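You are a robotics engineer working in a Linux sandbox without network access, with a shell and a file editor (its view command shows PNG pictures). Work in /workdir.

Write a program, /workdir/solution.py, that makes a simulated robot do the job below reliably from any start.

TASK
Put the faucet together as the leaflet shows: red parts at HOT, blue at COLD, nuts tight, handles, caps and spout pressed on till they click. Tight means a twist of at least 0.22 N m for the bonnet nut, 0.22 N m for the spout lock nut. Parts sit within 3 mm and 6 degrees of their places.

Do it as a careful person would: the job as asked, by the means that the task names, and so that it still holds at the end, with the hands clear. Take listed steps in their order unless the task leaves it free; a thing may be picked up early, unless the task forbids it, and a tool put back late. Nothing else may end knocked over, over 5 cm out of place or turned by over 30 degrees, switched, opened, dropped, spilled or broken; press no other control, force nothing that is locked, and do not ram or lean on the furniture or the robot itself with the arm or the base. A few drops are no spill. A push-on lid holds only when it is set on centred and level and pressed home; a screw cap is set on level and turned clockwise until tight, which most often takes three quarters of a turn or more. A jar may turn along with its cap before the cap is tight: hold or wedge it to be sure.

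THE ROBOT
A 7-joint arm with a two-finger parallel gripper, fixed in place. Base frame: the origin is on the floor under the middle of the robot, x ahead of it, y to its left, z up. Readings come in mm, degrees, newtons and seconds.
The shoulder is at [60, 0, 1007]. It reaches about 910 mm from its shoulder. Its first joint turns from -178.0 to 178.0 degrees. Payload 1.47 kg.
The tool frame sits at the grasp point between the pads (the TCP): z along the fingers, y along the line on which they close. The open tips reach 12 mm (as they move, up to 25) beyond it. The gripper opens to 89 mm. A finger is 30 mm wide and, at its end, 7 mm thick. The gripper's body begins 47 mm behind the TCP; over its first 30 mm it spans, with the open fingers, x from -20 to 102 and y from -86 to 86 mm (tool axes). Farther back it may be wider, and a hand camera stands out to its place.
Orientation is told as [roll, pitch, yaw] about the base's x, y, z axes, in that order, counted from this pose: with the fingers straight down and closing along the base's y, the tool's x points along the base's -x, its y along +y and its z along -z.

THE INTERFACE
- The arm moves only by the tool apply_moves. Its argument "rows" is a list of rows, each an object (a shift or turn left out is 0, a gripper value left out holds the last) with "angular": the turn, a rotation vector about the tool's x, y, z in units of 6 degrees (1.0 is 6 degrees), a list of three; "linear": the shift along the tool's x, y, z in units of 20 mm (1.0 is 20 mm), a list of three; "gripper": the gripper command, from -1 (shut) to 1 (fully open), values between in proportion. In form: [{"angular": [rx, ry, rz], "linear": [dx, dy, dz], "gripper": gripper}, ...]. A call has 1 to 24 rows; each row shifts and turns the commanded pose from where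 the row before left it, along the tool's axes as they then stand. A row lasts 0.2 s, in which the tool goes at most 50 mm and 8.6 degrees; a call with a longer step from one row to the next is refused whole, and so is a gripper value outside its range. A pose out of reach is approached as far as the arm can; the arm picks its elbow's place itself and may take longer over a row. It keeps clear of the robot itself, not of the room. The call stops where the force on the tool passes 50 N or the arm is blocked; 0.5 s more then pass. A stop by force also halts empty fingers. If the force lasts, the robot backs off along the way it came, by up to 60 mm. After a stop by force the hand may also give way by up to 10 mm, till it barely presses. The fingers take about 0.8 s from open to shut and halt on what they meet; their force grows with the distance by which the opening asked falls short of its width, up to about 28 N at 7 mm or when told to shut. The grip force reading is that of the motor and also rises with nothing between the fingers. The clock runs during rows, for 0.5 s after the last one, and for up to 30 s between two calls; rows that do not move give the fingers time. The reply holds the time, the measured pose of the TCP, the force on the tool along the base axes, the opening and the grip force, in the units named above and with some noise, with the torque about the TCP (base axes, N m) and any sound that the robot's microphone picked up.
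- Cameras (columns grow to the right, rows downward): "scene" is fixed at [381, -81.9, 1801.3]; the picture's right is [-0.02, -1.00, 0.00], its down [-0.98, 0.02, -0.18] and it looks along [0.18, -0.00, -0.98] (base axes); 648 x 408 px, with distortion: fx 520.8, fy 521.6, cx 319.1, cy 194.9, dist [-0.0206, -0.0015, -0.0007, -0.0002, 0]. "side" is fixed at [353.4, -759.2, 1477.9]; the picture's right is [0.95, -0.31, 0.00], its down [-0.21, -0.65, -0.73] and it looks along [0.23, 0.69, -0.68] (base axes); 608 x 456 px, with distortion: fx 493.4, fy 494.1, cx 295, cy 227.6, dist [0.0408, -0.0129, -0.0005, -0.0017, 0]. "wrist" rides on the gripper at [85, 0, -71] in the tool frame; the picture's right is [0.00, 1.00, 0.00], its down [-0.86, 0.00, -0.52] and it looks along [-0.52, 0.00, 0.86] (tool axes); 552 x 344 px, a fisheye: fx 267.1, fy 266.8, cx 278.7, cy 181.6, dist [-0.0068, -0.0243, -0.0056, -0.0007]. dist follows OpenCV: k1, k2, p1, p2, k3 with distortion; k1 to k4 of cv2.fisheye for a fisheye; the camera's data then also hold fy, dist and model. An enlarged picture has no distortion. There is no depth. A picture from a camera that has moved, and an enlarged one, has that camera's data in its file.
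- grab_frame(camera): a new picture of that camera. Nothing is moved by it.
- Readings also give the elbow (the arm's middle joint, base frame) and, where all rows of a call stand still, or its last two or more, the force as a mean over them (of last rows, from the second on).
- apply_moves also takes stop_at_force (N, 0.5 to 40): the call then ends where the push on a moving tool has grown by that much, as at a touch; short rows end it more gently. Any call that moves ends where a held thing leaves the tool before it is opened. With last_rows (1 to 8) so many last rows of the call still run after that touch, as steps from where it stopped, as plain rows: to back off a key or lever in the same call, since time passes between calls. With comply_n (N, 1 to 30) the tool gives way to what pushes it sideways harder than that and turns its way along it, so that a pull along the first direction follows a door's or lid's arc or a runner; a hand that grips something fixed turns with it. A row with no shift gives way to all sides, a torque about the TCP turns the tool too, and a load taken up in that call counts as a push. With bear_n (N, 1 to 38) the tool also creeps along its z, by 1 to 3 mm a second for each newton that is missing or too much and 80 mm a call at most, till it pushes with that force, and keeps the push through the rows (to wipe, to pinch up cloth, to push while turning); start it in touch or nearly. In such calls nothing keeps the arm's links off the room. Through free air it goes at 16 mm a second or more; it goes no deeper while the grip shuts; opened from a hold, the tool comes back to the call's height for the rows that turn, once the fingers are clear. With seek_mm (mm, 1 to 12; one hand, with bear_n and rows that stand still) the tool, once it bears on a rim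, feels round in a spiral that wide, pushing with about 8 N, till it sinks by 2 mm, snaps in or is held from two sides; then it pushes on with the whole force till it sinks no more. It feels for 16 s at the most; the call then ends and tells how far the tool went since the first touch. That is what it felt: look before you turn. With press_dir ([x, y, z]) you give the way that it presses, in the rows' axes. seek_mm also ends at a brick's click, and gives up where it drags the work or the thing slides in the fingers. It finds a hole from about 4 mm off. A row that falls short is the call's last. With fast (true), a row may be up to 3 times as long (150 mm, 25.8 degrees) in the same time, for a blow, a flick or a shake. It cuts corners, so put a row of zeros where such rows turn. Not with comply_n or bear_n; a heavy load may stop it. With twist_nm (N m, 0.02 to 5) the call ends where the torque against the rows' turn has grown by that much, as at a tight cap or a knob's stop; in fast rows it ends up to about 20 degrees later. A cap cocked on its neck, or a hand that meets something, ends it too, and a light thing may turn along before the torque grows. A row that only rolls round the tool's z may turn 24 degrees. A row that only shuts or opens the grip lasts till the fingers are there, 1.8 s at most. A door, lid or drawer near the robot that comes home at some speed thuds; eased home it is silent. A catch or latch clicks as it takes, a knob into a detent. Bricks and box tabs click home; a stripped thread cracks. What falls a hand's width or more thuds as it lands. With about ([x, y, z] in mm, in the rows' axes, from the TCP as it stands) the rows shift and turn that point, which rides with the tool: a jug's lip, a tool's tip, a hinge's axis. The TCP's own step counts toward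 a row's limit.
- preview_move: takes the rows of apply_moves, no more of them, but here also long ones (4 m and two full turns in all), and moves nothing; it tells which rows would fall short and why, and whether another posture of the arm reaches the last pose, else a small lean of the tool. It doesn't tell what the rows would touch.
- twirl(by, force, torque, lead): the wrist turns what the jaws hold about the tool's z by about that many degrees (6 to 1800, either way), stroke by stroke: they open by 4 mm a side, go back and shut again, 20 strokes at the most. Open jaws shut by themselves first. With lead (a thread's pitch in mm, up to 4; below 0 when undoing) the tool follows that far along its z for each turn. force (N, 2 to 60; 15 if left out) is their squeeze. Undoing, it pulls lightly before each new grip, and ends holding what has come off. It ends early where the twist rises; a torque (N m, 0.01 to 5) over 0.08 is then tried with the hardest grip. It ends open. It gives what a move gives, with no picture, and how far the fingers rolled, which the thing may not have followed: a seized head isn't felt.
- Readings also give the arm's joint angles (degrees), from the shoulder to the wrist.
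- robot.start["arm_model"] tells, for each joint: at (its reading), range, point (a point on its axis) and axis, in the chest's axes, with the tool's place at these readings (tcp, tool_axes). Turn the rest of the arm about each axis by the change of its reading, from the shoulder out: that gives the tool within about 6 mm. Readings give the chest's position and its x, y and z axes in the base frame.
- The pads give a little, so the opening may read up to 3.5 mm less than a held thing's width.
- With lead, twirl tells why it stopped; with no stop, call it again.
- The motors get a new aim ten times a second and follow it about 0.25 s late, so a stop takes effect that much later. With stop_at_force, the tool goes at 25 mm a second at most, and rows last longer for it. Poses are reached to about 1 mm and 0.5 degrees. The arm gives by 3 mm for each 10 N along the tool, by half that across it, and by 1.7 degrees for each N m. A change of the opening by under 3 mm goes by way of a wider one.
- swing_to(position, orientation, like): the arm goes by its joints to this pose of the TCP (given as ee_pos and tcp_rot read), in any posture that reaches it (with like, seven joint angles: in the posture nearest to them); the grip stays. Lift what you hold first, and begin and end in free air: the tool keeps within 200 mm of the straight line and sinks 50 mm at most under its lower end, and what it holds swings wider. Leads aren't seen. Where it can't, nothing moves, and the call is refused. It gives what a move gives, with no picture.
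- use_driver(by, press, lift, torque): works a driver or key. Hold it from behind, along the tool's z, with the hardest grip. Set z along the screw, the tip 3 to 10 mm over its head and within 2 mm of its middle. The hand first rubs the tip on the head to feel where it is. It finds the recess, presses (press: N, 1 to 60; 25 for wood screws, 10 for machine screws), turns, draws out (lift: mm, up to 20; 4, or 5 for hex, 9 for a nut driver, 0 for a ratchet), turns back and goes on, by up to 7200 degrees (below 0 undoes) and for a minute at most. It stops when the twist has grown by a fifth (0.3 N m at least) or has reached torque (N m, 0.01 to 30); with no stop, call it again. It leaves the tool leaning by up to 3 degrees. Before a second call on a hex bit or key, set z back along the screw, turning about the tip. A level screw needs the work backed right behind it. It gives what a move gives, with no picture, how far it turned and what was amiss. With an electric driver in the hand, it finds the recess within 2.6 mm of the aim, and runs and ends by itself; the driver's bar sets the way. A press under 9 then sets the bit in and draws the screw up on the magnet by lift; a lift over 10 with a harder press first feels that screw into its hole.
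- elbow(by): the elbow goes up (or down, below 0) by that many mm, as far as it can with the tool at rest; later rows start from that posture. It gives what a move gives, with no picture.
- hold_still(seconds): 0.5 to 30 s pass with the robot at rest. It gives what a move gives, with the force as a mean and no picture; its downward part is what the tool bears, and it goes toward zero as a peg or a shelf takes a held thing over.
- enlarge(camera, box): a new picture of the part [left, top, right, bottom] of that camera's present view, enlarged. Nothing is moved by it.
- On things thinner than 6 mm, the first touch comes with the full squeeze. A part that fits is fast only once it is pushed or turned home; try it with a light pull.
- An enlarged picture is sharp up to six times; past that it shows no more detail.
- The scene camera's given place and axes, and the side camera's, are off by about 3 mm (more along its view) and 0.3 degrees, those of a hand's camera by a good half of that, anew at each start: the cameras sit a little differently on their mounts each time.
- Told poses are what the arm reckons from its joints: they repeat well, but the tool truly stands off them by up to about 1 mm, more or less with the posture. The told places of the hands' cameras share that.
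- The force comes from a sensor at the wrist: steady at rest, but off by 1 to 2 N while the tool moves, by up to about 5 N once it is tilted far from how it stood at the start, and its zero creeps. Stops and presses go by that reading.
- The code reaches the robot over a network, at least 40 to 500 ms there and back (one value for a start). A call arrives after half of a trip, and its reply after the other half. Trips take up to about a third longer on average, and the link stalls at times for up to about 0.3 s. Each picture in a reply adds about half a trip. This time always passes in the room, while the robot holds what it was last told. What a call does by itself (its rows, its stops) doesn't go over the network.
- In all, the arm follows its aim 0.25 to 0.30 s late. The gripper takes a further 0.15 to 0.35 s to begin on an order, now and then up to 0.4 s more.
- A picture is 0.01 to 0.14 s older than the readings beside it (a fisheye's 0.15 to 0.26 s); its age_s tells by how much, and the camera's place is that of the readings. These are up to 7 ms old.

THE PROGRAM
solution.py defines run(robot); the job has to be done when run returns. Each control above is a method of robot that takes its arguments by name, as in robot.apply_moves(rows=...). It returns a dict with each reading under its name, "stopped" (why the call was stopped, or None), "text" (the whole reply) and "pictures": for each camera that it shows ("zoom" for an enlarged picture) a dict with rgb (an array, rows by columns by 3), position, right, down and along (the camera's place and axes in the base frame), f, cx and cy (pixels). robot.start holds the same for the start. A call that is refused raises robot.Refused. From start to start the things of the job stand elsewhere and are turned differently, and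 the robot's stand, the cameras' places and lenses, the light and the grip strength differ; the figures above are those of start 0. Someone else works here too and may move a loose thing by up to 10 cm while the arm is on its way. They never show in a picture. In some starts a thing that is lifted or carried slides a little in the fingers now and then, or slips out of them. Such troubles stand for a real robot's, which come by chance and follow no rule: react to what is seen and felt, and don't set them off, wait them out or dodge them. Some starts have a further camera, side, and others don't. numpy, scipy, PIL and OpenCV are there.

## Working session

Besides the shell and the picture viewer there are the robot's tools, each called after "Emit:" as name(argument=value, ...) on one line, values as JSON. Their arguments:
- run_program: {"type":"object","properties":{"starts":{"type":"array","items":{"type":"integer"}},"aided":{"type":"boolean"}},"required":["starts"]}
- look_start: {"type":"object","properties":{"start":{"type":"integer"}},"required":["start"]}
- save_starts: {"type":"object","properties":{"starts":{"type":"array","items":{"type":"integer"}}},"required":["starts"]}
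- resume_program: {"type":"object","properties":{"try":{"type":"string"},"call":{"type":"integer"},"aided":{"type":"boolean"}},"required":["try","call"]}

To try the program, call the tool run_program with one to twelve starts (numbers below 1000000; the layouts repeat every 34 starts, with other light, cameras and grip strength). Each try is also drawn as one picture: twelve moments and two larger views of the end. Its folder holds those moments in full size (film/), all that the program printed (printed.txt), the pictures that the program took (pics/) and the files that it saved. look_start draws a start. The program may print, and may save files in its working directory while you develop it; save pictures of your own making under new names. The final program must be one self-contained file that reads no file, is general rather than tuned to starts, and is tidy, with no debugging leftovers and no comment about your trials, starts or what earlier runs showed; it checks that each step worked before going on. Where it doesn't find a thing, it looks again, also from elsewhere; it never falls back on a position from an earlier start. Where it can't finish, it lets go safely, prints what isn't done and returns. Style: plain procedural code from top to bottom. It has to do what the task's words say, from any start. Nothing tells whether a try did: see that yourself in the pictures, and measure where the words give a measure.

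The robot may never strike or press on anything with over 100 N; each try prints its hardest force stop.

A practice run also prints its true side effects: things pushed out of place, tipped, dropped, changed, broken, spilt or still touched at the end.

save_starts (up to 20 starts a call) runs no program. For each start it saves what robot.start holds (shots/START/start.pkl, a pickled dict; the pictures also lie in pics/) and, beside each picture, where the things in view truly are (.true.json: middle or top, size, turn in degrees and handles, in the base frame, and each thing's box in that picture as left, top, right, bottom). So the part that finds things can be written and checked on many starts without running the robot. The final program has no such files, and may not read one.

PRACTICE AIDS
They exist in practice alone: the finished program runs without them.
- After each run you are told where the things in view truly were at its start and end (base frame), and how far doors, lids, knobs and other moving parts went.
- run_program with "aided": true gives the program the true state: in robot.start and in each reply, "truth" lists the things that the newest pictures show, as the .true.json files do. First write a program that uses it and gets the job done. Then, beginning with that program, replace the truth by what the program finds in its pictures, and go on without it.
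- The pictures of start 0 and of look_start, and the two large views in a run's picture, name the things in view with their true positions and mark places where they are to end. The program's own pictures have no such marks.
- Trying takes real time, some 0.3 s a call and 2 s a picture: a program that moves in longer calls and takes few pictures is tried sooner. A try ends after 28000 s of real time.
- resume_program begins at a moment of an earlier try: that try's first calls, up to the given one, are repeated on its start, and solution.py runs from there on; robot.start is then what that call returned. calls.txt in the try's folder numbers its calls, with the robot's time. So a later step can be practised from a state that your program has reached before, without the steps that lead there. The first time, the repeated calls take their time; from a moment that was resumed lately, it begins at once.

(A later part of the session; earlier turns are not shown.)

Emit:
run_program(starts=[136,137,138,139,140,141,142,143,152,153,154,155])

```text
start 136: the program ran to its end; ended at 1226 s after 455 calls; force stops 0; side effects: none; picture: runs/069_start136/film.png
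truly, at the start (base frame, mm): base ring middle [546.0, 157.0, 744.0], turned 176.0 degrees; base ring middle [531.0, -110.0, 744.0], turned 157.0 degrees; base ring middle [511.0, -378.0, 744.0], turned -83.0 degrees; red cartridge middle [775.0, 166.0, 771.0], turned -51.0 degrees; tall trim bell middle [711.0, 184.0, 757.0], turned 176.0 degrees; blue cartridge middle [597.0, 3.0, 771.0], turned -56.0 degrees; tall trim bell middle [596.0, -370.0, 757.0], turned -165.0 degrees; low spout collar middle [539.0, 75.0, 751.0], turned 132.0 degrees; lift rod middle [775.0, 130.0, 805.0], turned -90.0 degrees; bonnet nut middle [534.0, -4.0, 751.0], turned 22.0 degrees; cross handle middle [644.0, 62.0, 753.0], turned -177.0 degrees; red index cap middle [624.0, -45.0, 747.0], turned -93.0 degrees; bonnet nut middle [515.0, -250.0, 751.0], turned 155.0 degrees; cross handle middle [600.0, -223.0, 753.0], turned -1.0 degrees; blue index cap middle [599.0, -150.0, 747.0], turned -21.0 degrees; spout lock nut middle [615.0, -94.0, 746.0], turned 163.0 degrees
truly, at the end (base frame, mm): base ring middle [715.0, -121.0, 802.0], turned 148.0 degrees; base ring middle [716.0, -18.0, 802.0], turned 168.0 degrees; base ring middle [716.0, -221.0, 802.0], turned -62.0 degrees; red cartridge middle [715.0, -19.0, 829.0], turned -67.0 degrees; tall trim bell middle [714.0, -19.0, 823.0], turned 159.0 degrees; blue cartridge middle [715.0, -222.0, 829.0], turned -63.0 degrees; tall trim bell middle [714.0, -221.0, 823.0], turned -149.0 degrees; low spout collar middle [715.0, -120.0, 817.0], turned 114.0 degrees; lift rod middle [753.0, -120.0, 813.0], turned -110.0 degrees; bonnet nut middle [715.0, -19.0, 823.0], turned -1.0 degrees; cross handle middle [715.0, -19.0,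 859.0], turned 180.0 degrees; red index cap middle [715.0, -19.0, 874.0], turned -90.0 degrees; bonnet nut middle [715.0, -222.0, 823.0], turned 146.0 degrees; cross handle middle [715.0, -222.0, 859.0], turned 0.0 degrees; blue index cap middle [715.0, -222.0, 874.0], turned -24.0 degrees; spout lock nut middle [715.0, -120.0, 812.0], turned 148.0 degrees
blue cartridge at COLD: the cartridge is not seen in its place
blue cartridge at COLD: the cartridge is not seen in its place
The faucet is put together.

start 137: the program ran to its end; ended at 1110 s after 454 calls; force stops 0; side effects: none; picture: runs/069_start137/film.png
truly, at the start (base frame, mm): base ring middle [413.0, 325.0, 744.0], turned 40.0 degrees; base ring middle [521.0, 208.0, 744.0], turned -51.0 degrees; base ring middle [774.0, 96.0, 744.0], turned -7.0 degrees; red cartridge middle [455.0, 578.0, 771.0], turned -14.0 degrees; tall trim bell middle [340.0, 445.0, 757.0], turned -37.0 degrees; blue cartridge middle [505.0, 467.0, 771.0], turned -27.0 degrees; tall trim bell middle [659.0, 78.0, 757.0], turned 40.0 degrees; low spout collar middle [608.0, 234.0, 751.0], turned 43.0 degrees; lift rod middle [527.0, 569.0, 805.0], turned -45.0 degrees; bonnet nut middle [446.0, 251.0, 751.0], turned -32.0 degrees; cross handle middle [455.0, 401.0, 753.0], turned -43.0 degrees; red index cap middle [497.0, 325.0, 747.0], turned -69.0 degrees; bonnet nut middle [566.0, 149.0, 751.0], turned 166.0 degrees; cross handle middle [706.0, 159.0, 753.0], turned 93.0 degrees; blue index cap middle [647.0, 195.0, 747.0], turned -38.0 degrees; spout lock nut middle [559.0, 311.0, 746.0], turned -9.0 degrees
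truly, at the end (base frame, mm): base ring middle [589.0, 421.0, 802.0], turned 35.0 degrees; base ring middle [661.0, 349.0, 802.0], turned -44.0 degrees; base ring middle [733.0, 279.0, 802.0], turned 8.0 degrees; red cartridge middle [589.0, 422.0, 829.0], turned -31.0 degrees; tall trim bell middle [590.0, 422.0, 823.0], turned -56.0 degrees; blue cartridge middle [733.0, 278.0, 829.0], turned 84.0 degrees; tall trim bell middle [733.0, 279.0, 823.0], turned -171.0 degrees; low spout collar middle [661.0, 350.0, 817.0], turned 51.0 degrees; lift rod middle [687.0, 377.0, 813.0], turned -64.0 degrees; bonnet nut middle [589.0, 422.0, 823.0], turned -37.0 degrees; cross handle middle [589.0, 422.0, 859.0], turned -48.0 degrees; red index cap middle [589.0, 422.0, 874.0], turned -68.0 degrees; bonnet nut middle [733.0, 278.0, 823.0], turned -71.0 degrees; cross handle middle [733.0, 278.0, 859.0], turned 44.0 degrees; blue index cap middle [733.0, 278.0, 874.0], turned -33.0 degrees; spout lock nut middle [661.0, 350.0, 812.0], turned -21.0 degrees
bonnet nut at HOT: the bonnet nut is not in the fingers
The faucet is put together.

start 138: the program ran to its end; ended at 1074 s after 419 calls; force stops 0; side effects: none; picture: runs/069_start138/film.png
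truly, at the start (base frame, mm): base ring middle [226.0, 495.0, 744.0], turned 91.0 degrees; base ring middle [319.0, 243.0, 744.0], turned 67.0 degrees; base ring middle [493.0, 52.0, 744.0], turned -44.0 degrees; red cartridge middle [263.0, 367.0, 771.0], turned 78.0 degrees; tall trim bell middle [143.0, 436.0, 757.0], turned -132.0 degrees; blue cartridge middle [317.0, 662.0, 771.0], turned -129.0 degrees; tall trim bell middle [467.0, 132.0, 757.0], turned -32.0 degrees; low spout collar middle [441.0, 295.0, 751.0], turned -40.0 degrees; lift rod middle [350.0, 605.0, 805.0], turned -45.0 degrees; bonnet nut middle [277.0, 305.0, 751.0], turned -35.0 degrees; cross handle middle [311.0, 426.0, 753.0], turned 105.0 degrees; red index cap middle [375.0, 372.0, 747.0], turned -117.0 degrees; bonnet nut middle [389.0, 164.0, 751.0], turned 134.0 degrees; cross handle middle [580.0, 117.0, 753.0], turned -145.0 degrees; blue index cap middle [536.0, 209.0, 747.0], turned 159.0 degrees; spout lock nut middle [338.0, 334.0, 746.0], turned 72.0 degrees
truly, at the end (base frame, mm): base ring middle [413.0, 457.0, 802.0], turned 72.0 degrees; base ring middle [484.0, 385.0, 802.0], turned 65.0 degrees; base ring middle [557.0, 314.0, 802.0], turned -10.0 degrees; red cartridge middle [413.0, 458.0, 829.0], turned 69.0 degrees; tall trim bell middle [413.0, 458.0, 823.0], turned -142.0 degrees; blue cartridge middle [556.0, 314.0, 829.0], turned -166.0 degrees; tall trim bell middle [556.0, 314.0, 823.0], turned -16.0 degrees; low spout collar middle [485.0, 385.0, 817.0], turned -40.0 degrees; lift rod middle [511.0, 412.0, 813.0], turned -67.0 degrees; bonnet nut middle [412.0, 457.0, 823.0], turned -53.0 degrees; cross handle middle [412.0, 457.0, 859.0], turned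 135.0 degrees; red index cap middle [412.0, 457.0, 874.0], turned -114.0 degrees; bonnet nut middle [556.0, 314.0, 823.0], turned 123.0 degrees; cross handle middle [556.0, 314.0, 859.0], turned -133.0 degrees; blue index cap middle [556.0, 314.0, 874.0], turned 171.0 degrees; spout lock nut middle [484.0, 385.0, 812.0], turned 52.0 degrees
bell at HOT: the arm was stopped on its way
The faucet is put together.

start 139: the program ran to its end; ended at 975 s after 401 calls; force stops 0; side effects: none; picture: runs/069_start139/film.png
truly, at the start (base frame, mm): base ring middle [253.0, 283.0, 744.0], turned -88.0 degrees; base ring middle [461.0, 116.0, 744.0], turned -45.0 degrees; base ring middle [741.0, -34.0, 744.0], turned -113.0 degrees; red cartridge middle [384.0, 160.0, 771.0], turned 119.0 degrees; tall trim bell middle [376.0, 276.0, 757.0], turned 140.0 degrees; blue cartridge middle [534.0, 572.0, 771.0], turned -165.0 degrees; tall trim bell middle [568.0, -2.0, 757.0], turned 32.0 degrees; low spout collar middle [532.0, 167.0, 751.0], turned -21.0 degrees; lift rod middle [456.0, 499.0, 805.0], turned -45.0 degrees; bonnet nut middle [420.0, 215.0, 751.0], turned 76.0 degrees; cross handle middle [301.0, 379.0, 753.0], turned 15.0 degrees; red index cap middle [396.0, 344.0, 747.0], turned -177.0 degrees; bonnet nut middle [514.0, 71.0, 751.0], turned -59.0 degrees; cross handle middle [661.0, 70.0, 753.0], turned -44.0 degrees; blue index cap middle [586.0, 97.0, 747.0], turned 48.0 degrees; spout lock nut middle [463.0, 267.0, 746.0], turned -32.0 degrees
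truly, at the end (base frame, mm): base ring middle [590.0, 279.0, 802.0], turned -116.0 degrees; base ring middle [518.0, 351.0, 802.0], turned -24.0 degrees; base ring middle [662.0, 207.0, 802.0], turned -91.0 degrees; red cartridge middle [519.0, 352.0, 829.0], turned 130.0 degrees; tall trim bell middle [520.0, 352.0, 823.0], turned 135.0 degrees; blue cartridge middle [663.0, 208.0, 829.0], turned 162.0 degrees; tall trim bell middle [663.0, 208.0, 823.0], turned 51.0 degrees; low spout collar middle [590.0, 279.0, 817.0], turned -13.0 degrees; lift rod middle [617.0, 307.0, 813.0], turned -68.0 degrees; bonnet nut middle [519.0, 351.0, 823.0], turned 61.0 degrees; cross handle middle [519.0, 351.0, 859.0], turned -45.0 degrees; red index cap middle [519.0, 351.0, 874.0], turned 174.0 degrees; bonnet nut middle [662.0, 208.0, 823.0], turned -68.0 degrees; cross handle middle [662.0, 208.0, 859.0], turned -45.0 degrees; blue index cap middle [662.0, 208.0, 874.0], turned 57.0 degrees; spout lock nut middle [590.0, 279.0, 812.0], turned -52.0 degrees
bell at HOT: the bell is not where it was
The faucet is put together.

start 140: the program ran to its end; ended at 974 s after 381 calls; force stops 0; side effects: none; picture: runs/069_start140/film.png
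truly, at the start (base frame, mm): base ring middle [233.0, 319.0, 744.0], turned -168.0 degrees; base ring middle [436.0, 240.0, 744.0], turned 45.0 degrees; base ring middle [579.0, -8.0, 744.0], turned -89.0 degrees; red cartridge middle [388.0, 482.0, 771.0], turned 110.0 degrees; tall trim bell middle [179.0, 426.0, 757.0], turned 29.0 degrees; blue cartridge middle [293.0, 557.0, 771.0], turned 145.0 degrees; tall trim bell middle [509.0, 79.0, 757.0], turned -42.0 degrees; low spout collar middle [665.0, 233.0, 751.0], turned -16.0 degrees; lift rod middle [385.0, 569.0, 805.0], turned -45.0 degrees; bonnet nut middle [285.0, 255.0, 751.0], turned -146.0 degrees; cross handle middle [279.0, 392.0, 753.0], turned -37.0 degrees; red index cap middle [365.0, 306.0, 747.0], turned -50.0 degrees; bonnet nut middle [389.0, 169.0, 751.0], turned 46.0 degrees; cross handle middle [628.0, 72.0, 753.0], turned 155.0 degrees; blue index cap middle [498.0, 206.0, 747.0], turned 105.0 degrees; spout lock nut middle [351.0, 222.0, 746.0], turned -121.0 degrees
truly, at the end (base frame, mm): base ring middle [520.0, 350.0, 802.0], turned 169.0 degrees; base ring middle [448.0, 422.0, 802.0], turned 61.0 degrees; base ring middle [591.0, 278.0, 802.0], turned -60.0 degrees; red cartridge middle [448.0, 422.0, 829.0], turned 102.0 degrees; tall trim bell middle [448.0, 422.0, 823.0], turned 2.0 degrees; blue cartridge middle [592.0, 278.0, 829.0], turned 105.0 degrees; tall trim bell middle [592.0, 278.0, 823.0], turned -20.0 degrees; low spout collar middle [520.0, 350.0, 817.0], turned 0.0 degrees; lift rod middle [547.0, 377.0, 813.0], turned -67.0 degrees; bonnet nut middle [448.0, 422.0, 823.0], turned -172.0 degrees; cross handle middle [448.0, 422.0, 859.0], turned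 -46.0 degrees; red index cap middle [448.0, 422.0, 874.0], turned -48.0 degrees; bonnet nut middle [592.0, 278.0, 823.0], turned 24.0 degrees; cross handle middle [592.0, 278.0, 859.0], turned 135.0 degrees; blue index cap middle [592.0, 278.0, 874.0], turned 108.0 degrees; spout lock nut middle [520.0, 350.0, 812.0], turned -135.0 degrees
The faucet is put together.

start 141: the program ran to its end; ended at 955 s after 361 calls; force stops 0; side effects: none; picture: runs/069_start141/film.png
truly, at the start (base frame, mm): base ring middle [342.0, 509.0, 744.0], turned -179.0 degrees; base ring middle [442.0, 315.0, 744.0], turned 32.0 degrees; base ring middle [677.0, 80.0, 744.0], turned -40.0 degrees; red cartridge middle [521.0, 557.0, 771.0], turned -154.0 degrees; tall trim bell middle [300.0, 422.0, 757.0], turned -48.0 degrees; blue cartridge middle [339.0, 375.0, 771.0], turned 42.0 degrees; tall trim bell middle [709.0, 169.0, 757.0], turned 149.0 degrees; low spout collar middle [603.0, 263.0, 751.0], turned -9.0 degrees; lift rod middle [491.0, 605.0, 805.0], turned -45.0 degrees; bonnet nut middle [346.0, 317.0, 751.0], turned 143.0 degrees; cross handle middle [456.0, 461.0, 753.0], turned 161.0 degrees; red index cap middle [527.0, 394.0, 747.0], turned -30.0 degrees; bonnet nut middle [534.0, 162.0, 751.0], turned 133.0 degrees; cross handle middle [605.0, 126.0, 753.0], turned 18.0 degrees; blue index cap middle [480.0, 267.0, 747.0], turned 142.0 degrees; spout lock nut middle [544.0, 318.0, 746.0], turned 80.0 degrees
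truly, at the end (base frame, mm): base ring middle [625.0, 385.0, 802.0], turned 154.0 degrees; base ring middle [554.0, 458.0, 802.0], turned 36.0 degrees; base ring middle [698.0, 314.0, 802.0], turned -141.0 degrees; red cartridge middle [554.0, 457.0, 829.0], turned -161.0 degrees; tall trim bell middle [555.0, 457.0, 823.0], turned -64.0 degrees; blue cartridge middle [697.0, 313.0, 829.0], turned 120.0 degrees; tall trim bell middle [698.0, 314.0, 823.0], turned 161.0 degrees; low spout collar middle [626.0, 385.0, 817.0], turned -1.0 degrees; lift rod middle [652.0, 412.0, 813.0], turned -64.0 degrees; bonnet nut middle [554.0, 457.0, 823.0], turned 118.0 degrees; cross handle middle [554.0, 457.0, 859.0], turned 136.0 degrees; red index cap middle [554.0, 457.0, 874.0], turned -28.0 degrees; bonnet nut middle [698.0, 314.0, 823.0], turned 13.0 degrees; cross handle middle [698.0, 314.0, 859.0], turned -135.0 degrees; blue index cap middle [698.0, 314.0, 874.0], turned 135.0 degrees; spout lock nut middle [626.0, 385.0, 812.0], turned 68.0 degrees
The faucet is put together.

start 142: the program ran to its end; ended at 1188 s after 537 calls; force stops 0; side effects: none; picture: runs/069_start142/film.png
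truly, at the start (base frame, mm): base ring middle [363.0, 199.0, 744.0], turned -41.0 degrees; base ring middle [489.0, 95.0, 744.0], turned -54.0 degrees; base ring middle [655.0, -122.0, 744.0], turned 45.0 degrees; red cartridge middle [377.0, 282.0, 771.0], turned 131.0 degrees; tall trim bell middle [311.0, 313.0, 757.0], turned 160.0 degrees; blue cartridge middle [487.0, 148.0, 771.0], turned -155.0 degrees; tall trim bell middle [529.0, 202.0, 757.0], turned -116.0 degrees; low spout collar middle [631.0, 67.0, 751.0], turned -37.0 degrees; lift rod middle [491.0, 463.0, 805.0], turned -45.0 degrees; bonnet nut middle [437.0, 169.0, 751.0], turned 112.0 degrees; cross handle middle [444.0, 338.0, 753.0], turned 42.0 degrees; red index cap middle [461.0, 249.0, 747.0], turned -57.0 degrees; bonnet nut middle [527.0, 25.0, 751.0], turned -157.0 degrees; cross handle middle [685.0, -10.0, 753.0], turned -49.0 degrees; blue index cap middle [661.0, 123.0, 747.0], turned -52.0 degrees; spout lock nut middle [586.0, 147.0, 746.0], turned 155.0 degrees
truly, at the end (base frame, mm): base ring middle [554.0, 315.0, 802.0], turned -42.0 degrees; base ring middle [625.0, 243.0, 802.0], turned -48.0 degrees; base ring middle [698.0, 172.0, 802.0], turned 86.0 degrees; red cartridge middle [554.0, 316.0, 829.0], turned 122.0 degrees; tall trim bell middle [697.0, 172.0, 823.0], turned 123.0 degrees; blue cartridge middle [697.0, 172.0, 829.0], turned -160.0 degrees; tall trim bell middle [554.0, 316.0, 823.0], turned -107.0 degrees; low spout collar middle [625.0, 244.0, 817.0], turned -20.0 degrees; lift rod middle [653.0, 271.0, 813.0], turned -67.0 degrees; bonnet nut middle [554.0, 316.0, 823.0], turned 101.0 degrees; cross handle middle [554.0, 316.0, 859.0],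 turned 45.0 degrees; red index cap middle [554.0, 316.0, 874.0], turned -17.0 degrees; bonnet nut middle [698.0, 172.0, 823.0], turned -167.0 degrees; cross handle middle [698.0, 172.0, 859.0], turned -44.0 degrees; blue index cap middle [698.0, 172.0, 874.0], turned -22.0 degrees; spout lock nut middle [626.0, 244.0, 812.0], turned 161.0 degrees
lock nut on the middle post: the lock nut is not in the fingers
red cap at HOT: the arm was stopped on its way
The faucet is put together.

start 143: the program ran to its end; ended at 1423 s after 465 calls; force stops 0; side effects: none; picture: runs/069_start143/film.png
truly, at the start (base frame, mm): base ring middle [354.0, 514.0, 744.0], turned -126.0 degrees; base ring middle [460.0, 127.0, 744.0], turned 133.0 degrees; base ring middle [650.0, -76.0, 744.0], turned -158.0 degrees; red cartridge middle [406.0, 208.0, 771.0], turned 53.0 degrees; tall trim bell middle [254.0, 354.0, 757.0], turned -127.0 degrees; blue cartridge middle [296.0, 294.0, 771.0], turned -65.0 degrees; tall trim bell middle [710.0, 134.0, 757.0], turned -36.0 degrees; low spout collar middle [529.0, 186.0, 751.0], turned -46.0 degrees; lift rod middle [456.0, 499.0, 805.0], turned -45.0 degrees; bonnet nut middle [360.0, 244.0, 751.0], turned 130.0 degrees; cross handle middle [437.0, 377.0, 753.0], turned 141.0 degrees; red index cap middle [368.0, 326.0, 747.0], turned -15.0 degrees; bonnet nut middle [513.0, 83.0, 751.0], turned 44.0 degrees; cross handle middle [615.0, 23.0, 753.0], turned 99.0 degrees; blue index cap middle [573.0, 77.0, 747.0], turned -150.0 degrees; spout lock nut middle [468.0, 220.0, 746.0], turned -48.0 degrees
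truly, at the end (base frame, mm): base ring middle [519.0, 352.0, 802.0], turned -150.0 degrees; base ring middle [591.0, 279.0, 802.0], turned 143.0 degrees; base ring middle [662.0, 207.0, 802.0], turned -133.0 degrees; red cartridge middle [518.0, 351.0, 829.0], turned 59.0 degrees; tall trim bell middle [518.0, 351.0, 823.0], turned -151.0 degrees; blue cartridge middle [663.0, 207.0, 829.0], turned -82.0 degrees; tall trim bell middle [663.0, 207.0, 823.0], turned -30.0 degrees; low spout collar middle [590.0, 279.0, 817.0], turned -39.0 degrees; lift rod middle [617.0, 306.0, 813.0], turned -68.0 degrees; bonnet nut middle [519.0, 351.0, 823.0], turned 108.0 degrees; cross handle middle [519.0, 351.0, 859.0], turned 131.0 degrees; red index cap middle [519.0, 351.0, 874.0], turned -23.0 degrees; bonnet nut middle [662.0, 208.0, 823.0], turned 30.0 degrees; cross handle middle [662.0, 208.0, 859.0], turned 135.0 degrees; blue index cap middle [662.0, 208.0, 874.0], turned -139.0 degrees; spout lock nut middle [590.0, 279.0, 812.0], turned -60.0 degrees
blue cartridge at COLD: the arm was stopped on its way
The faucet is put together.

start 152: the program ran to its end; ended at 1169 s after 429 calls; force stops 0; side effects: none; picture: runs/069_start152/film.png
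truly, at the start (base frame, mm): base ring middle [348.0, 421.0, 744.0], turned 97.0 degrees; base ring middle [375.0, 300.0, 744.0], turned 72.0 degrees; base ring middle [720.0, 132.0, 744.0], turned -43.0 degrees; red cartridge middle [373.0, 636.0, 771.0], turned 7.0 degrees; tall trim bell middle [287.0, 497.0, 757.0], turned 13.0 degrees; blue cartridge middle [446.0, 544.0, 771.0], turned 178.0 degrees; tall trim bell middle [551.0, 184.0, 757.0], turned -72.0 degrees; low spout collar middle [538.0, 309.0, 751.0], turned -49.0 degrees; lift rod middle [456.0, 640.0, 805.0], turned -45.0 degrees; bonnet nut middle [429.0, 357.0, 751.0], turned -34.0 degrees; cross handle middle [409.0, 494.0, 753.0], turned -42.0 degrees; red index cap middle [457.0, 420.0, 747.0], turned 64.0 degrees; bonnet nut middle [503.0, 243.0, 751.0], turned 160.0 degrees; cross handle middle [655.0, 206.0, 753.0], turned 139.0 degrees; blue index cap middle [591.0, 269.0, 747.0], turned -148.0 degrees; spout lock nut middle [502.0, 380.0, 746.0], turned -53.0 degrees
truly, at the end (base frame, mm): base ring middle [518.0, 492.0, 802.0], turned 89.0 degrees; base ring middle [591.0, 420.0, 802.0], turned -104.0 degrees; base ring middle [662.0, 349.0, 802.0], turned -24.0 degrees; red cartridge middle [519.0, 493.0, 829.0], turned -10.0 degrees; tall trim bell middle [519.0, 493.0, 823.0], turned -4.0 degrees; blue cartridge middle [662.0, 349.0, 829.0], turned 154.0 degrees; tall trim bell middle [662.0, 348.0, 823.0], turned 26.0 degrees; low spout collar middle [591.0, 421.0, 817.0], turned -43.0 degrees; lift rod middle [616.0, 448.0, 813.0], turned -65.0 degrees; bonnet nut middle [519.0, 493.0, 823.0], turned -48.0 degrees; cross handle middle [519.0, 493.0, 859.0], turned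 -49.0 degrees; red index cap middle [519.0, 493.0, 874.0], turned 65.0 degrees; bonnet nut middle [662.0, 349.0, 823.0], turned -114.0 degrees; cross handle middle [662.0, 349.0, 859.0], turned 133.0 degrees; blue index cap middle [662.0, 349.0, 874.0], turned 79.0 degrees; spout lock nut middle [590.0, 421.0, 812.0], turned -66.0 degrees
ring on the middle post: something is in the way of the ring
The faucet is put together.

start 153: the program ran to its end; ended at 1195 s after 482 calls; force stops 0; side effects: none; picture: runs/069_start153/film.png
truly, at the start (base frame, mm): base ring middle [355.0, 305.0, 744.0], turned -49.0 degrees; base ring middle [482.0, 187.0, 744.0], turned -43.0 degrees; base ring middle [740.0, 63.0, 744.0], turned 35.0 degrees; red cartridge middle [454.0, 288.0, 771.0], turned 151.0 degrees; tall trim bell middle [302.0, 370.0, 757.0], turned 173.0 degrees; blue cartridge middle [402.0, 424.0, 771.0], turned -96.0 degrees; tall trim bell middle [582.0, 82.0, 757.0], turned 59.0 degrees; low spout collar middle [603.0, 211.0, 751.0], turned -40.0 degrees; lift rod middle [491.0, 534.0, 805.0], turned -45.0 degrees; bonnet nut middle [427.0, 241.0, 751.0], turned -125.0 degrees; cross handle middle [426.0, 366.0, 753.0], turned -43.0 degrees; red index cap middle [489.0, 335.0, 747.0], turned -111.0 degrees; bonnet nut middle [521.0, 118.0, 751.0], turned -116.0 degrees; cross handle middle [676.0, 116.0, 753.0], turned -45.0 degrees; blue index cap middle [633.0, 155.0, 747.0], turned -63.0 degrees; spout lock nut middle [527.0, 273.0, 746.0], turned 114.0 degrees
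truly, at the end (base frame, mm): base ring middle [625.0, 314.0, 802.0], turned -66.0 degrees; base ring middle [554.0, 387.0, 802.0], turned -29.0 degrees; base ring middle [698.0, 243.0, 802.0], turned 51.0 degrees; red cartridge middle [554.0, 386.0, 829.0], turned 153.0 degrees; tall trim bell middle [554.0, 386.0, 823.0], turned 154.0 degrees; blue cartridge middle [697.0, 243.0, 829.0], turned -126.0 degrees; tall trim bell middle [697.0, 243.0, 823.0], turned 71.0 degrees; low spout collar middle [626.0, 315.0, 817.0], turned -33.0 degrees; lift rod middle [652.0, 341.0, 813.0], turned -76.0 degrees; bonnet nut middle [554.0, 387.0, 823.0], turned -139.0 degrees; cross handle middle [554.0, 387.0, 859.0], turned -44.0 degrees; red index cap middle [554.0, 387.0, 874.0], turned -112.0 degrees; bonnet nut middle [698.0, 243.0, 823.0], turned -148.0 degrees; cross handle middle [698.0, 243.0, 859.0], turned -45.0 degrees; blue index cap middle [698.0, 243.0, 874.0], turned -57.0 degrees; spout lock nut middle [626.0, 315.0, 812.0], turned 106.0 degrees
handle at HOT: the handle did not go on
The faucet is put together.

start 154: the program ran to its end; ended at 1216 s after 418 calls; force stops 0; side effects: none; picture: runs/069_start154/film.png
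truly, at the start (base frame, mm): base ring middle [371.0, 295.0, 744.0], turned 180.0 degrees; base ring middle [512.0, 186.0, 744.0], turned -51.0 degrees; base ring middle [638.0, 28.0, 744.0], turned -180.0 degrees; red cartridge middle [412.0, 213.0, 771.0], turned 148.0 degrees; tall trim bell middle [386.0, 512.0, 757.0], turned -62.0 degrees; blue cartridge middle [492.0, 450.0, 771.0], turned -79.0 degrees; tall trim bell middle [616.0, 169.0, 757.0], turned 158.0 degrees; low spout collar middle [742.0, 67.0, 751.0], turned 32.0 degrees; lift rod middle [491.0, 534.0, 805.0], turned -45.0 degrees; bonnet nut middle [452.0, 264.0, 751.0], turned 131.0 degrees; cross handle middle [433.0, 374.0, 753.0], turned 150.0 degrees; red index cap middle [509.0, 288.0, 747.0], turned -45.0 degrees; bonnet nut middle [560.0, 74.0, 751.0], turned 175.0 degrees; cross handle middle [673.0, 119.0, 753.0], turned -45.0 degrees; blue index cap middle [682.0, 182.0, 747.0], turned -52.0 degrees; spout lock nut middle [550.0, 258.0, 746.0], turned -50.0 degrees
truly, at the end (base frame, mm): base ring middle [554.0, 386.0, 802.0], turned 174.0 degrees; base ring middle [625.0, 315.0, 802.0], turned -44.0 degrees; base ring middle [698.0, 243.0, 802.0], turned -162.0 degrees; red cartridge middle [553.0, 386.0, 829.0], turned 154.0 degrees; tall trim bell middle [554.0, 386.0, 823.0], turned -82.0 degrees; blue cartridge middle [697.0, 243.0, 829.0], turned -104.0 degrees; tall trim bell middle [697.0, 242.0, 823.0], turned 161.0 degrees; low spout collar middle [625.0, 316.0, 817.0], turned 55.0 degrees; lift rod middle [652.0, 341.0, 813.0], turned -66.0 degrees; bonnet nut middle [554.0, 387.0, 823.0], turned 116.0 degrees; cross handle middle [554.0, 387.0, 859.0], turned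 133.0 degrees; red index cap middle [554.0, 387.0, 874.0], turned -40.0 degrees; bonnet nut middle [698.0, 243.0, 823.0], turned 170.0 degrees; cross handle middle [698.0, 243.0, 859.0], turned -45.0 degrees; blue index cap middle [698.0, 243.0, 874.0], turned -24.0 degrees; spout lock nut middle [626.0, 315.0, 812.0], turned -61.0 degrees
The faucet is put together.

start 155: the program ran to its end; ended at 1116 s after 480 calls; force stops 0; side effects: none; picture: runs/069_start155/film.png
truly, at the start (base frame, mm): base ring middle [402.0, 332.0, 744.0], turned -35.0 degrees; base ring middle [529.0, 194.0, 744.0], turned 16.0 degrees; base ring middle [723.0, 36.0, 744.0], turned -151.0 degrees; red cartridge middle [600.0, 215.0, 771.0], turned -89.0 degrees; tall trim bell middle [345.0, 463.0, 757.0], turned 150.0 degrees; blue cartridge middle [402.0, 421.0, 771.0], turned 109.0 degrees; tall trim bell middle [643.0, 84.0, 757.0], turned -9.0 degrees; low spout collar middle [634.0, 272.0, 751.0], turned 91.0 degrees; lift rod middle [527.0, 569.0, 805.0], turned -45.0 degrees; bonnet nut middle [471.0, 267.0, 751.0], turned -7.0 degrees; cross handle middle [475.0, 380.0, 753.0], turned -30.0 degrees; red index cap middle [500.0, 318.0, 747.0], turned -158.0 degrees; bonnet nut middle [612.0, 159.0, 751.0], turned -53.0 degrees; cross handle middle [739.0, 135.0, 753.0], turned -37.0 degrees; blue index cap middle [673.0, 201.0, 747.0], turned -85.0 degrees; spout lock nut middle [559.0, 301.0, 746.0], turned -40.0 degrees
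truly, at the end (base frame, mm): base ring middle [660.0, 350.0, 802.0], turned -55.0 degrees; base ring middle [590.0, 422.0, 802.0], turned 32.0 degrees; base ring middle [733.0, 278.0, 802.0], turned -132.0 degrees; red cartridge middle [589.0, 422.0, 829.0], turned -73.0 degrees; tall trim bell middle [589.0, 423.0, 823.0], turned 131.0 degrees; blue cartridge middle [733.0, 278.0, 829.0], turned -40.0 degrees; tall trim bell middle [733.0, 278.0, 823.0], turned -6.0 degrees; low spout collar middle [661.0, 350.0, 817.0], turned 96.0 degrees; lift rod middle [687.0, 377.0, 813.0], turned -64.0 degrees; bonnet nut middle [589.0, 422.0, 823.0], turned -23.0 degrees; cross handle middle [589.0, 422.0, 859.0], turned -45.0 degrees; red index cap middle [589.0, 422.0, 874.0], turned -155.0 degrees; bonnet nut middle [733.0, 278.0, 823.0], turned -119.0 degrees; cross handle middle [733.0, 278.0, 859.0], turned -135.0 degrees; blue index cap middle [733.0, 278.0, 874.0], turned -81.0 degrees; spout lock nut middle [661.0, 350.0, 812.0], turned -51.0 degrees
ring at HOT: something is in the way of the ring
bonnet nut at COLD: the arm was stopped on its way
bell at COLD: no free way for the hand
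The faucet is put together.
```

```bash
cd /workdir; awk '/STEP blue cartridge/{p=1} /STEP bonnet/{p=0} p' runs/069_start136/log.txt | grep -v "settle\|measure_mate" | cut -c1-170; echo; for s in 152 155; do grep -B7 "in the way" runs/069_start$s/log.txt | cut -c1-230; echo; done; grep -B6 -A3 "no free way" runs/069_start155/log.txt | cut -c1-230
```

```text
   171  == STEP blue cartridge at COLD real 146 calls 71
   171   pick cartridge [-117.9  124.4  740. ] pose [-117.9  125.   801.4   -0.     0. ] side 0 slack 14
   176     fit 23 look_closely cartridge at [-117.7  124.   740. ] d [ 0.2 -0.4  0. ] rot [0. 0. 0.] share 0.95 n 128
   182   picked open 8.0 grip 28.0 held [-0.4  0.6 61.3] j [3.9, 25.0, -3.9, 113.1, 2.9, 41.7, -1.8]
   191     fit 24 fitted cartridge at [-13.5 -96.  834.4] d [0.1 0.1 0. ] rot [-0.1  0.4 -0. ] share 0.86 n 81
   199    lower 4 gap -0.0 F [-0.1  0.1  0.4] xy [  -1.4 -101. ] 
   202     fit 26 seen_on_mate cartridge at [   0.4 -101.7  797.4] d [ 0.4 -0.1 -0.6] rot [0. 0. 0.] share 0.49 n 128
   206     fit 27 seen_on_mate cartridge at [  -0.6 -101.1  803. ] d [-0.6  0.5 -1. ] rot [0. 0. 0.] share 0.72 n 128
   206  !! install Trouble the cartridge is not seen in its place | pose [ -24.2 -123.2  984.3   40.9    6.2] open 88.7
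   213     fit 28 seen_on_mate cartridge at [  -0.5 -101.   803.1] d [-0.5  0.6 -0.9] rot [0. 0. 0.] share 0.73 n 128
   213  == STEP blue cartridge at COLD real 183 calls 91
   213   pick cartridge [  -0.5 -101.   803.1] pose [  -0.4 -100.4  864.4  -15.     0. ] side 0 slack 14
   217     fit 29 look_closely cartridge at [   2.1 -101.9  803.1] d [-0.3  0.1  0. ] rot [0. 0. 0.] share 0.73 n 108
   224   picked open 8.0 grip 27.8 held [ 0.6  0.7 61.2] j [-14.6, 53.8, -8.1, 53.7, 6.9, 73.0, -7.1]
   228     fit 30 fitted cartridge at [-15.2 -97.4 835.3] d [-1.3  0.4  0.5] rot [-0.1 -2.3  0. ] share 0.85 n 79
   238    lower 4 gap 7.6 F [ 4.3 -2.6 -1.8] xy [  -0.4 -101.8] 
   242    lower 11 gap 4.9 F [ 2.7 -2.1  0. ] xy [   0.6 -101.9] 
   243    lower 3 gap 4.9 F [ 3.  -2.   0.2] xy [   0.6 -102.1] 
   248    ease left -10.1 push [ 0.2 -0.5 12.5]
   250    lower 3 gap 3.6 F [-0.4 -0.3  1. ] xy [   3.  -102.5] 
   268     ~ ['the tool went since the first touch: [0.3, 0.7, -2.3]'] F [-3.9 -4.5  7.9] open 8.0 pose [   1.9 -100.4  861.   -14.8    3. ]
   271    lower 3 gap 1.2 F [-0.  -0.6  0.6] xy [   3.6 -102.5] 
   274     fit 32 seen_on_mate cartridge at [   0.1 -101.3  796.6] d [ 0.1  0.3 -1.4] rot [0. 0. 0.] share 0.43 n 128
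   278     fit 33 seen_on_mate cartridge at [  -0.1 -101.1  801.1] d [-0.1  0.5  1.1] rot [0. 0. 0.] share 0.74 n 128
   278  !! install Trouble the cartridge is not seen in its place | pose [ -24.2 -123.2  983.9   41.1    5.8] open 88.7
   284     fit 34 seen_on_mate cartridge at [  -0.  -101.1  800.7] d [-0.   0.5  0.7] rot [0. 0. 0.] share 0.77 n 128
   284  == STEP blue cartridge at COLD real 240 calls 123
   284     fit 35 seen_on_mate cartridge at [  -0.1 -101.1  800.1] d [-0.1  0.5  2.1] rot [0. 0. 0.] share 0.76 n 128

    55    lower 4 gap 9.6 F [ 1.  -0.3 -0.4] xy [ -0.9 102.4] 
    60    lower 11 gap 0.2 F [0.5 0.1 0.8] xy [ -0.9 102.4] 
    61    lower 3 gap 0.2 F [0.6 0.2 0.6] xy [ -1.  102.3] 
    64     fit 6 seen_on_mate ring at [ -1.  102.3 798.4] d [-1.   0.7  0.4] rot [0. 0. 0.] share 0.79 n 76
    64  == STEP ring on the middle post real 63 calls 28
    64   pick ring [-237.3   66.9  740. ] pose [-237.3   66.7  763.1   -0.     0. ] side 0 slack 14
    67     fit 7 look_closely ring at [-238.2   67.9  740. ] d [0.  0.1 0. ] rot [0. 0. 0.] share 0.99 n 76
    72  !! take Trouble something is in the way of the ring | pose [-237.5   67.4  767.2    0.1    0. ] open 68.5

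    18  deck [660.9 347.9   0. ] 44.9 shoulder [-671.2  177.6 1006.8] mount [-0.26, 0.29, 1.09, -0.09, 0.05, -0.18]
    31     fit 1 find_stands rod at [ 59.8 249.7 744. ] d [-0.2 -0.3  0. ] rot [0. 0. 0.] share 0.92 n 100
    31     fit 2 find_stands spout at [  55.4 -250.2  748. ] d [ 1.4 -0.2  0. ] rot [0.  0.  0.1] share 0.68 n 80
    31  survey [('rod', [60, 250, 744], 0.6), ('spout', [55, -250, 748], 0.6), ('lock nut', [-107, 37, 740], 0.96), ('cap', [-98, -114, 740], 0.96), ('cap', [-136, 90, 740], 0.96), ('bell', [-201, -176, 740], 0.95), ('ring', [-195
    31  == STEP ring at HOT real 35 calls 14
    31   pick ring [-195.2  170.4  740. ] pose [-195.2  170.4  763.1   -0.     0. ] side 0 slack 14
    39     fit 3 look_closely ring at [-195.7  170.6  740. ] d [-0.4  0.2  0. ] rot [0. 0. 0.] share 0.95 n 76
    43  !! take Trouble something is in the way of the ring | pose [-194.6  170.4  767.9    0.3    0.1] open 67.8

   802     fit 55 fitted bell at [  -2.4 -101.7  874.3] d [ 2.3 -2.3  0.1] rot [0.  3.7 0. ] share 0.71 n 72
   807    settle miss [0.2 0.2 1.8 0.  0.1] pose [  0.6 -96.6 878.9 104.2 -11.1]
   808    lower 4 gap 26.3 F [-0.1 -1.   0.2] xy [   0.4 -101.5] 
   812     fit 56 fitted bell at [  -0.3 -101.2  874.3] d [-0.2  0.1 -0.3] rot [-0.  -0.9  0. ] share 0.91 n 68
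   817    settle miss [0.2 0.2 0.7 0.1 0.1] pose [  0.7 -97.1 878.6 104.2 -10.2]
   818    lower 4 gap 26.8 F [-0.2 -0.6  0. ] xy [   0.2 -102.2] 
   821  !! install Trouble no free way for the hand | pose [  0.1 -95.9 916.  104.2 -10.2] open 44.5
   834   set down  bell mid [-155.1  -70.3  756.1] tilt 0 facing 124 under 738.5 score 0.95 pose [-153.4  -65.7  846.5   94.4   -9.9] j [2.1, 26.4, 22.9, 105.8, -25.8, 48.2, -99.8]
   848   finds [('bell', [-155, -68, 758], 0, 0.96), ('bell', [-155, -68, 758], 0, 0.91)] missing [('bell', None)] real 701
   863   identify 57  bell mid [-154.7  -67.6  757.5] tilt 0 facing 0 under 740.0 score 0.96 ->  bell mid [-154.9  -68.3  757.5] tilt 0 facing -5 under 740.0 score 0.69 14s
```

```bash
cd /workdir; awk '/STEP handle at HOT/{p=1} /STEP handle at COLD/{p=0} p' runs/069_start153/log.txt | grep -v "settle" | cut -c1-150 | head -70
```

```text
   813  == STEP handle at HOT real 626 calls 220
   813   pick handle [-105.2  178.1  740. ] pose [-104.7  177.7  768.8   46.7    0. ] side 0 slack 14
   821     fit 55 look_closely handle at [-105.3  178.   740. ] d [-0.1 -0.2  0. ] rot [0.  0.  0.5] share 0.82 n 112
   828   picked open 43.1 grip 27.2 held [ 0.3 -0.7 29.1] j [26.4, 27.7, 19.2, 117.2, -14.6, 37.6, -37.5]
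   834     fit 56 fitted handle at [-25.5  78.9 874.2] d [ 0.5 -1.5  0.3] rot [-0.5  1.6  0. ] share 0.70 n 112
   834     fit 57 fitted handle at [-25.5  78.9 874.2] d [ 0.5 -1.5  0.3] rot [-0.5  1.6  0. ] share 0.70 n 112
   834     fit 58 fitted handle at [-26.1  78.1 874.7] d [ 0.6 -1.3 -0.2] rot [-0.3  0.4 -0. ] share 0.63 n 112
   834     fit 59 fitted handle at [-25.2  79.2 874.3] d [-0.2 -1.5  0.3] rot [-0.4 -1.5  0. ] share 0.69 n 112
   834     fit 60 fitted handle at [-24.2  80.2 874.5] d [ 0.  -1.5  0.2] rot [-0.2 -2.2 -0. ] share 0.62 n 112
   834     fit 61 measure_mate stem at [ -0.5 101.7 798. ] d [-0.5  0.1  0. ] rot [0. 0. 0.] share 0.79 n 52
   842    lower 4 gap 14.8 F [-0.6  0.2  1. ] xy [ -0.3 102.2] 
   846     fit 62 fitted handle at [-24.4  77.  874.5] d [ 0.3 -0.   0.2] rot [-0.5 -0.3  0. ] share 0.81 n 111
   846     fit 63 measure_mate stem at [ -0.3 101.8 798. ] d [-0.3  0.2  0. ] rot [0. 0. 0.] share 0.83 n 52
   850    lower 4 gap 14.1 F [-0.4  0.8  0.2] xy [ -1.3 102.9] 
   854     fit 64 fitted handle at [-24.6  76.4 874.1] d [-0.4  0.4  0.1] rot [-0.6 -0.2 -0. ] share 0.80 n 111
   854     fit 65 measure_mate stem at [ -0.4 101.8 798. ] d [-0.4  0.2  0. ] rot [0. 0. 0.] share 0.81 n 52
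   859    lower 4 gap 14.4 F [-0.6  0.6  0.8] xy [ -1.4 101.1] 
   863     fit 66 fitted handle at [-24.8  76.7 874.1] d [-0.5  0.5 -0.1] rot [-0.6 -0.3 -0. ] share 0.81 n 111
   863     fit 67 measure_mate stem at [ -0.4 101.6 798. ] d [-0.4  0.   0. ] rot [0. 0. 0.] share 0.83 n 52
   869    lower 4 gap 14.1 F [-1.2  0.5  0.6] xy [  0.5 102.4] 
   873     fit 68 fitted handle at [-24.3  77.  873.7] d [ 0.3 -0.4  0.5] rot [-0.4  0.1  0. ] share 0.64 n 111
   873     fit 69 fitted handle at [-25.7  75.4 872. ] d [ 0.2 -0.3  0.2] rot [-0.4 -0.4 -0. ] share 0.71 n 110
   873     fit 70 fitted handle at [-26.1  75.1 872. ] d [ 0.9 -0.4  0.2] rot [-0.4  2.3  0. ] share 0.68 n 110
   873     fit 71 fitted handle at [-22.7  78.5 874.1] d [-0.7 -0.3  0.1] rot [-0.4 -0.1 -0. ] share 0.66 n 111
   873     fit 72 fitted handle at [-26.7  74.3 872.3] d [ 1.  -0.3  0.2] rot [-0.1  2.5  0. ] share 0.55 n 110
   873     fit 73 measure_mate stem at [ -0.3 101.7 798. ] d [-0.3  0.1  0. ] rot [0. 0. 0.] share 0.81 n 52
   880    lower 4 gap 13.9 F [-0.8  0.9  0.4] xy [ -1.2 102.9] 
   883     fit 74 fitted handle at [-24.9  76.6 873.1] d [-0.3  0.4  0.1] rot [-0.4  0.1 -0. ] share 0.72 n 111
   883     fit 75 fitted handle at [-24.9  76.6 873.1] d [-0.3  0.4  0.1] rot [-0.4  0.1 -0. ] share 0.72 n 111
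   883     fit 76 fitted handle at [-24.1  77.2 873.2] d [-0.5  0.5  0.2] rot [-0.5 -1.6 -0. ] share 0.71 n 111
   883     fit 77 fitted handle at [-25.3  76.2 873.1] d [0.3 0.4 0.2] rot [-0.4  2.9  0. ] share 0.71 n 111
   883     fit 78 fitted handle at [-26.2  75.2 873. ] d [2.1 0.4 0.4] rot [-0.   2.8  0. ] share 0.54 n 110
   883     fit 79 measure_mate stem at [ -0.2 101.6 798. ] d [-0.2  0.   0. ] rot [0. 0. 0.] share 0.83 n 52
   888    lower 4 gap 14.5 F [-0.6  0.4  0.7] xy [  1.  100.9] 
   892     fit 80 fitted handle at [-24.9  76.4 874.3] d [-0.5 -0.1  0.2] rot [-0.4  0.2 -0. ] share 0.72 n 111
   892     fit 81 fitted handle at [-23.3  77.9 876. ] d [-0.4  0.   0.4] rot [-0.5  0.5 -0. ] share 0.72 n 111
   892     fit 82 fitted handle at [-24.   77.4 874.4] d [-0.5 -0.1  0. ] rot [-0.3 -1.  -0. ] share 0.66 n 110
   892     fit 83 fitted handle at [-23.6  77.2 876.3] d [0.1 0.3 0.2] rot [-0.3  1.   0. ] share 0.58 n 111
   892     fit 84 fitted handle at [-23.3  78.2 874.5] d [-0.5 -0.2  0. ] rot [-0.  -2.3  0. ] share 0.65 n 110
   892     fit 85 measure_mate stem at [ -0.3 101.7 798. ] d [-0.3  0.1  0. ] rot [0. 0. 0.] share 0.77 n 52
   898    lower 4 gap 14.3 F [-0.2  0.2  0.7] xy [-2.1 99.9] 
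   902     fit 86 fitted handle at [-24.5  77.4 873.3] d [0.2 0.1 0.2] rot [-0.5  0.2  0. ] share 0.74 n 110
   902     fit 87 fitted handle at [-24.5  77.4 873.3] d [0.2 0.1 0.2] rot [-0.5  0.2  0. ] share 0.74 n 110
   902     fit 88 fitted handle at [-25.1  76.9 873.2] d [0.6 0.  0.3] rot [-0.3  2.4  0. ] share 0.73 n 110
   902     fit 89 fitted handle at [-23.9  78.1 873.3] d [-0.2  0.1  0.1] rot [-0.4 -1.8 -0. ] share 0.71 n 110
   902     fit 90 fitted handle at [-25.4  76.3 873.5] d [1.2 0.3 0.2] rot [-0.2  3.2  0. ] share 0.55 n 110
   902     fit 91 measure_mate stem at [ -0.4 101.8 798. ] d [-0.4  0.2  0. ] rot [0. 0. 0.] share 0.83 n 52
   908    lower 4 gap 13.9 F [-0.6  0.4  0.4] xy [  2.2 103.7] 
   910  !! install Trouble the handle did not go on | pose [  2.1 103.1 904.7  45.5  -1.5] open 42.3
   924   set down  handle mid [-144.7   70.5  754.2] tilt 4 facing 2 under 740.4 score 0.76 pose [-142.1   70.   838.1   47.1   -1.3] j [12.7, 15.5, 2
   939   finds [('handle', [-142, 68, 753], 0, 0.82), ('handle', [-142, 68, 753], 0, 0.78)] missing [('handle', None)] real 729
   955   identify 92  handle mid [-142.4   67.6  753. ] tilt 0 facing 3 under 740.0 score 0.82 ->  handle mid [-141.5   68.6  753. ] tilt 0 facing 3 u
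   955   finds [] missing [] real 744
   955  survey [('rod', [61, 250, 744], 0.6), ('spout', [54, -250, 748], 0.6), ('cap', [-108, -118, 740], 0.97), ('cap', [-83, 111, 740], 0.94), ('han
   955  == STEP handle at HOT real 744 calls 290
   955   pick handle [-141.5   68.6  740. ] pose [-142.1   68.   768.8  -42.1    0. ] side 0 slack 14
   965     fit 93 look_closely handle at [-142.    68.1  740. ] d [-0.5 -0.5  0. ] rot [0.  0.  0.1] share 0.86 n 112
   974   picked open 46.5 grip 27.5 held [ 0.5 -0.9 29.4] j [25.8, 22.7, 6.4, 123.4, -4.6, 34.5, 32.3]
   980     fit 94 fitted handle at [-23.4 123.5 873.6] d [0.5 0.6 0.2] rot [ 0.2  0.1 -0. ] share 0.90 n 112
   980     fit 95 measure_mate stem at [ -0.2 102.1 798. ] d [-0.2  0.5  0. ] rot [0. 0. 0.] share 0.92 n 52
   988     ~ ['heard: snap'] F [ 0.4  0.2 -0.9] open 46.5 pose [ -0.7 102.7 875.5 -44.6  -0.4]
   988    lower 4 gap -0.1 F [ 0.4  0.2 -0.9] xy [  0.1 102.4] click
   992     fit 96 seen_on_mate handle at [  0.2 102.1 846.2] d [0.2 0.5 0.2] rot [0.  0.  0.6] share 0.87 n 112
```

```bash
cd /workdir; grep -l "pop" runs/*/log.txt | tr '\n' ' '; echo; for r in runs/0[5-6]*; do n=$(grep -c hold_still $r/calls.txt); p=$(grep -c "pop" $r/log.txt); [ $p -gt 0 ] && echo $r holds $n pops $p; done; r=$(grep -l "pop" runs/*/log.txt | tail -1); echo $r; grep -n -B6 -A14 -m1 "pop" $r | cut -c1-190
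```

```text
runs/025_start11/log.txt runs/025_start4/log.txt runs/031_start37/log.txt runs/031_start39/log.txt runs/031_start44/log.txt runs/033_start35/log.txt runs/033_start37/log.txt runs/033_start40/log.txt runs/034_start2/log.txt runs/038_start46/log.txt runs/038_start70/log.txt runs/040_start46/log.txt runs/041_start46/log.txt runs/042_start46/log.txt runs/043_start46/log.txt runs/044_start46/log.txt runs/045_start46/log.txt runs/046_start46/log.txt runs/047_start46/log.txt runs/048_start37/log.txt runs/055_start46/log.txt runs/056_start46/log.txt runs/057_start109/log.txt runs/060_start107/log.txt runs/061_start115/log.txt runs/066_start77/log.txt runs/066_start83/log.txt runs/066_start84/log.txt runs/069_start143/log.txt runs/069_start152/log.txt runs/069_start154/log.txt 
runs/055_start46 holds 8 pops 4
runs/056_start46 holds 10 pops 5
runs/057_start109 holds 3 pops 2
runs/060_start107 holds 6 pops 1
runs/061_start115 holds 3 pops 2
runs/066_start77 holds 4 pops 3
runs/066_start83 holds 2 pops 1
runs/066_start84 holds 3 pops 2
runs/069_start143 holds 7 pops 5
runs/069_start152 holds 6 pops 4
runs/069_start154 holds 4 pops 3
runs/069_start154/log.txt
134-   845     fit 55 fitted handle at [-24.2  78.1 874.6] d [-0.5 -0.5 -0.1] rot [-0.1 -3.   0. ] share 0.83 n 112
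135-   845     fit 56 fitted handle at [-23.   79.1 874.9] d [-2.1 -0.5 -0.3] rot [-0.2 -4.5 -0. ] share 0.82 n 112
136-   845     fit 57 measure_mate stem at [ -1.4 102.1 798. ] d [-1.4  0.5  0. ] rot [0. 0. 0.] share 0.85 n 52
137-   852    settle miss [ 0.4 -0.5 -0.7  0.2 -0.1] pose [ -0.2 101.4 890.   44.9   0.3]
138-   854     ~ ['heard: snap'] F [ 0.8  0.8 -1.6] open 45.4 pose [  0.3 101.7 874.8  45.    0.2]
139-   854    lower 4 gap 0.2 F [ 0.8  0.8 -1.6] xy [ -0.8 102.2] click
140:   856     ~ ['heard: pop'] F [0.1 0.1 0.6] open 53.3 pose [ -0.6 101.1 876.2  45.    0.2]
141-   864     ~ ['heard: snap'] F [-4.5  0.5 10.9] open 0.0 pose [ -0.6 102.3 896.2  45.    0.1]
142-   898     ~ ['heard: pop'] F [-0.1  0.1  0.3] open 0.0 pose [ -0.4 100.7 931.9  45.1   0.2]
143-   903     ~ ['heard: snap'] F [-4.7  0.5 10.7] open 0.0 pose [  0.2 101.6 896.2  45.1   0.1]
144-   936     ~ ['heard: pop'] F [-0.1 -0.1  0.3] open 0.0 pose [ -0.3 102.1 931.   45.    0.7]
145-   941     ~ ['heard: snap'] F [-5.1  0.3 10.9] open 0.0 pose [ -0.3 101.4 896.4  45.1   0.1]
146-   976     fit 58 seen_on_mate handle at [ -0.4 102.1 846.2] d [-0.4  0.5  0.2] rot [ 0.   0.  -2.1] share 0.86 n 112
147-   976  == STEP handle at COLD real 767 calls 254
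148-   976   pick handle [-103.6 -172.7  740. ] pose [-104.2 -172.1  768.8 -135.1    0. ] side 0 slack 14
149-   984     fit 59 look_closely handle at [-104.2 -172.7  740. ] d [ 0.4 -0.   0. ] rot [0.  0.  0.5] share 0.86 n 112
150-   991   picked open 43.2 grip 27.6 held [-0.4 -0.8 28.5] j [21.7, 44.2, -13.5, 87.9, 12.1, 49.1, 94.0]
151-  1000     fit 60 fitted handle at [ 23.9 -77.3 873.8] d [-0.1  1.   0. ] rot [-0.1  0.5 -0. ] share 0.86 n 112
152-  1000     fit 61 measure_mate stem at [  -0.1 -100.8  798. ] d [-0.1  0.8  0. ] rot [0. 0. 0.] share 0.88 n 52
153-  1003    settle miss [-0.   0.3  3.3 -0.1  0. ] pose [  -0.4 -101.4  890.  -135.    -0.3]
154-  1006     ~ ['heard: snap'] F [ 0.3  0.  -0.9] open 42.8 pose [   0.1 -102.   875.3 -135.1   -0.1]grep: runs/050_start68/log.txt: No such file or directory
bash: [: -gt: unary operator expected
grep: runs/051_start68/log.txt: No such file or directory
bash: [: -gt: unary operator expected
```

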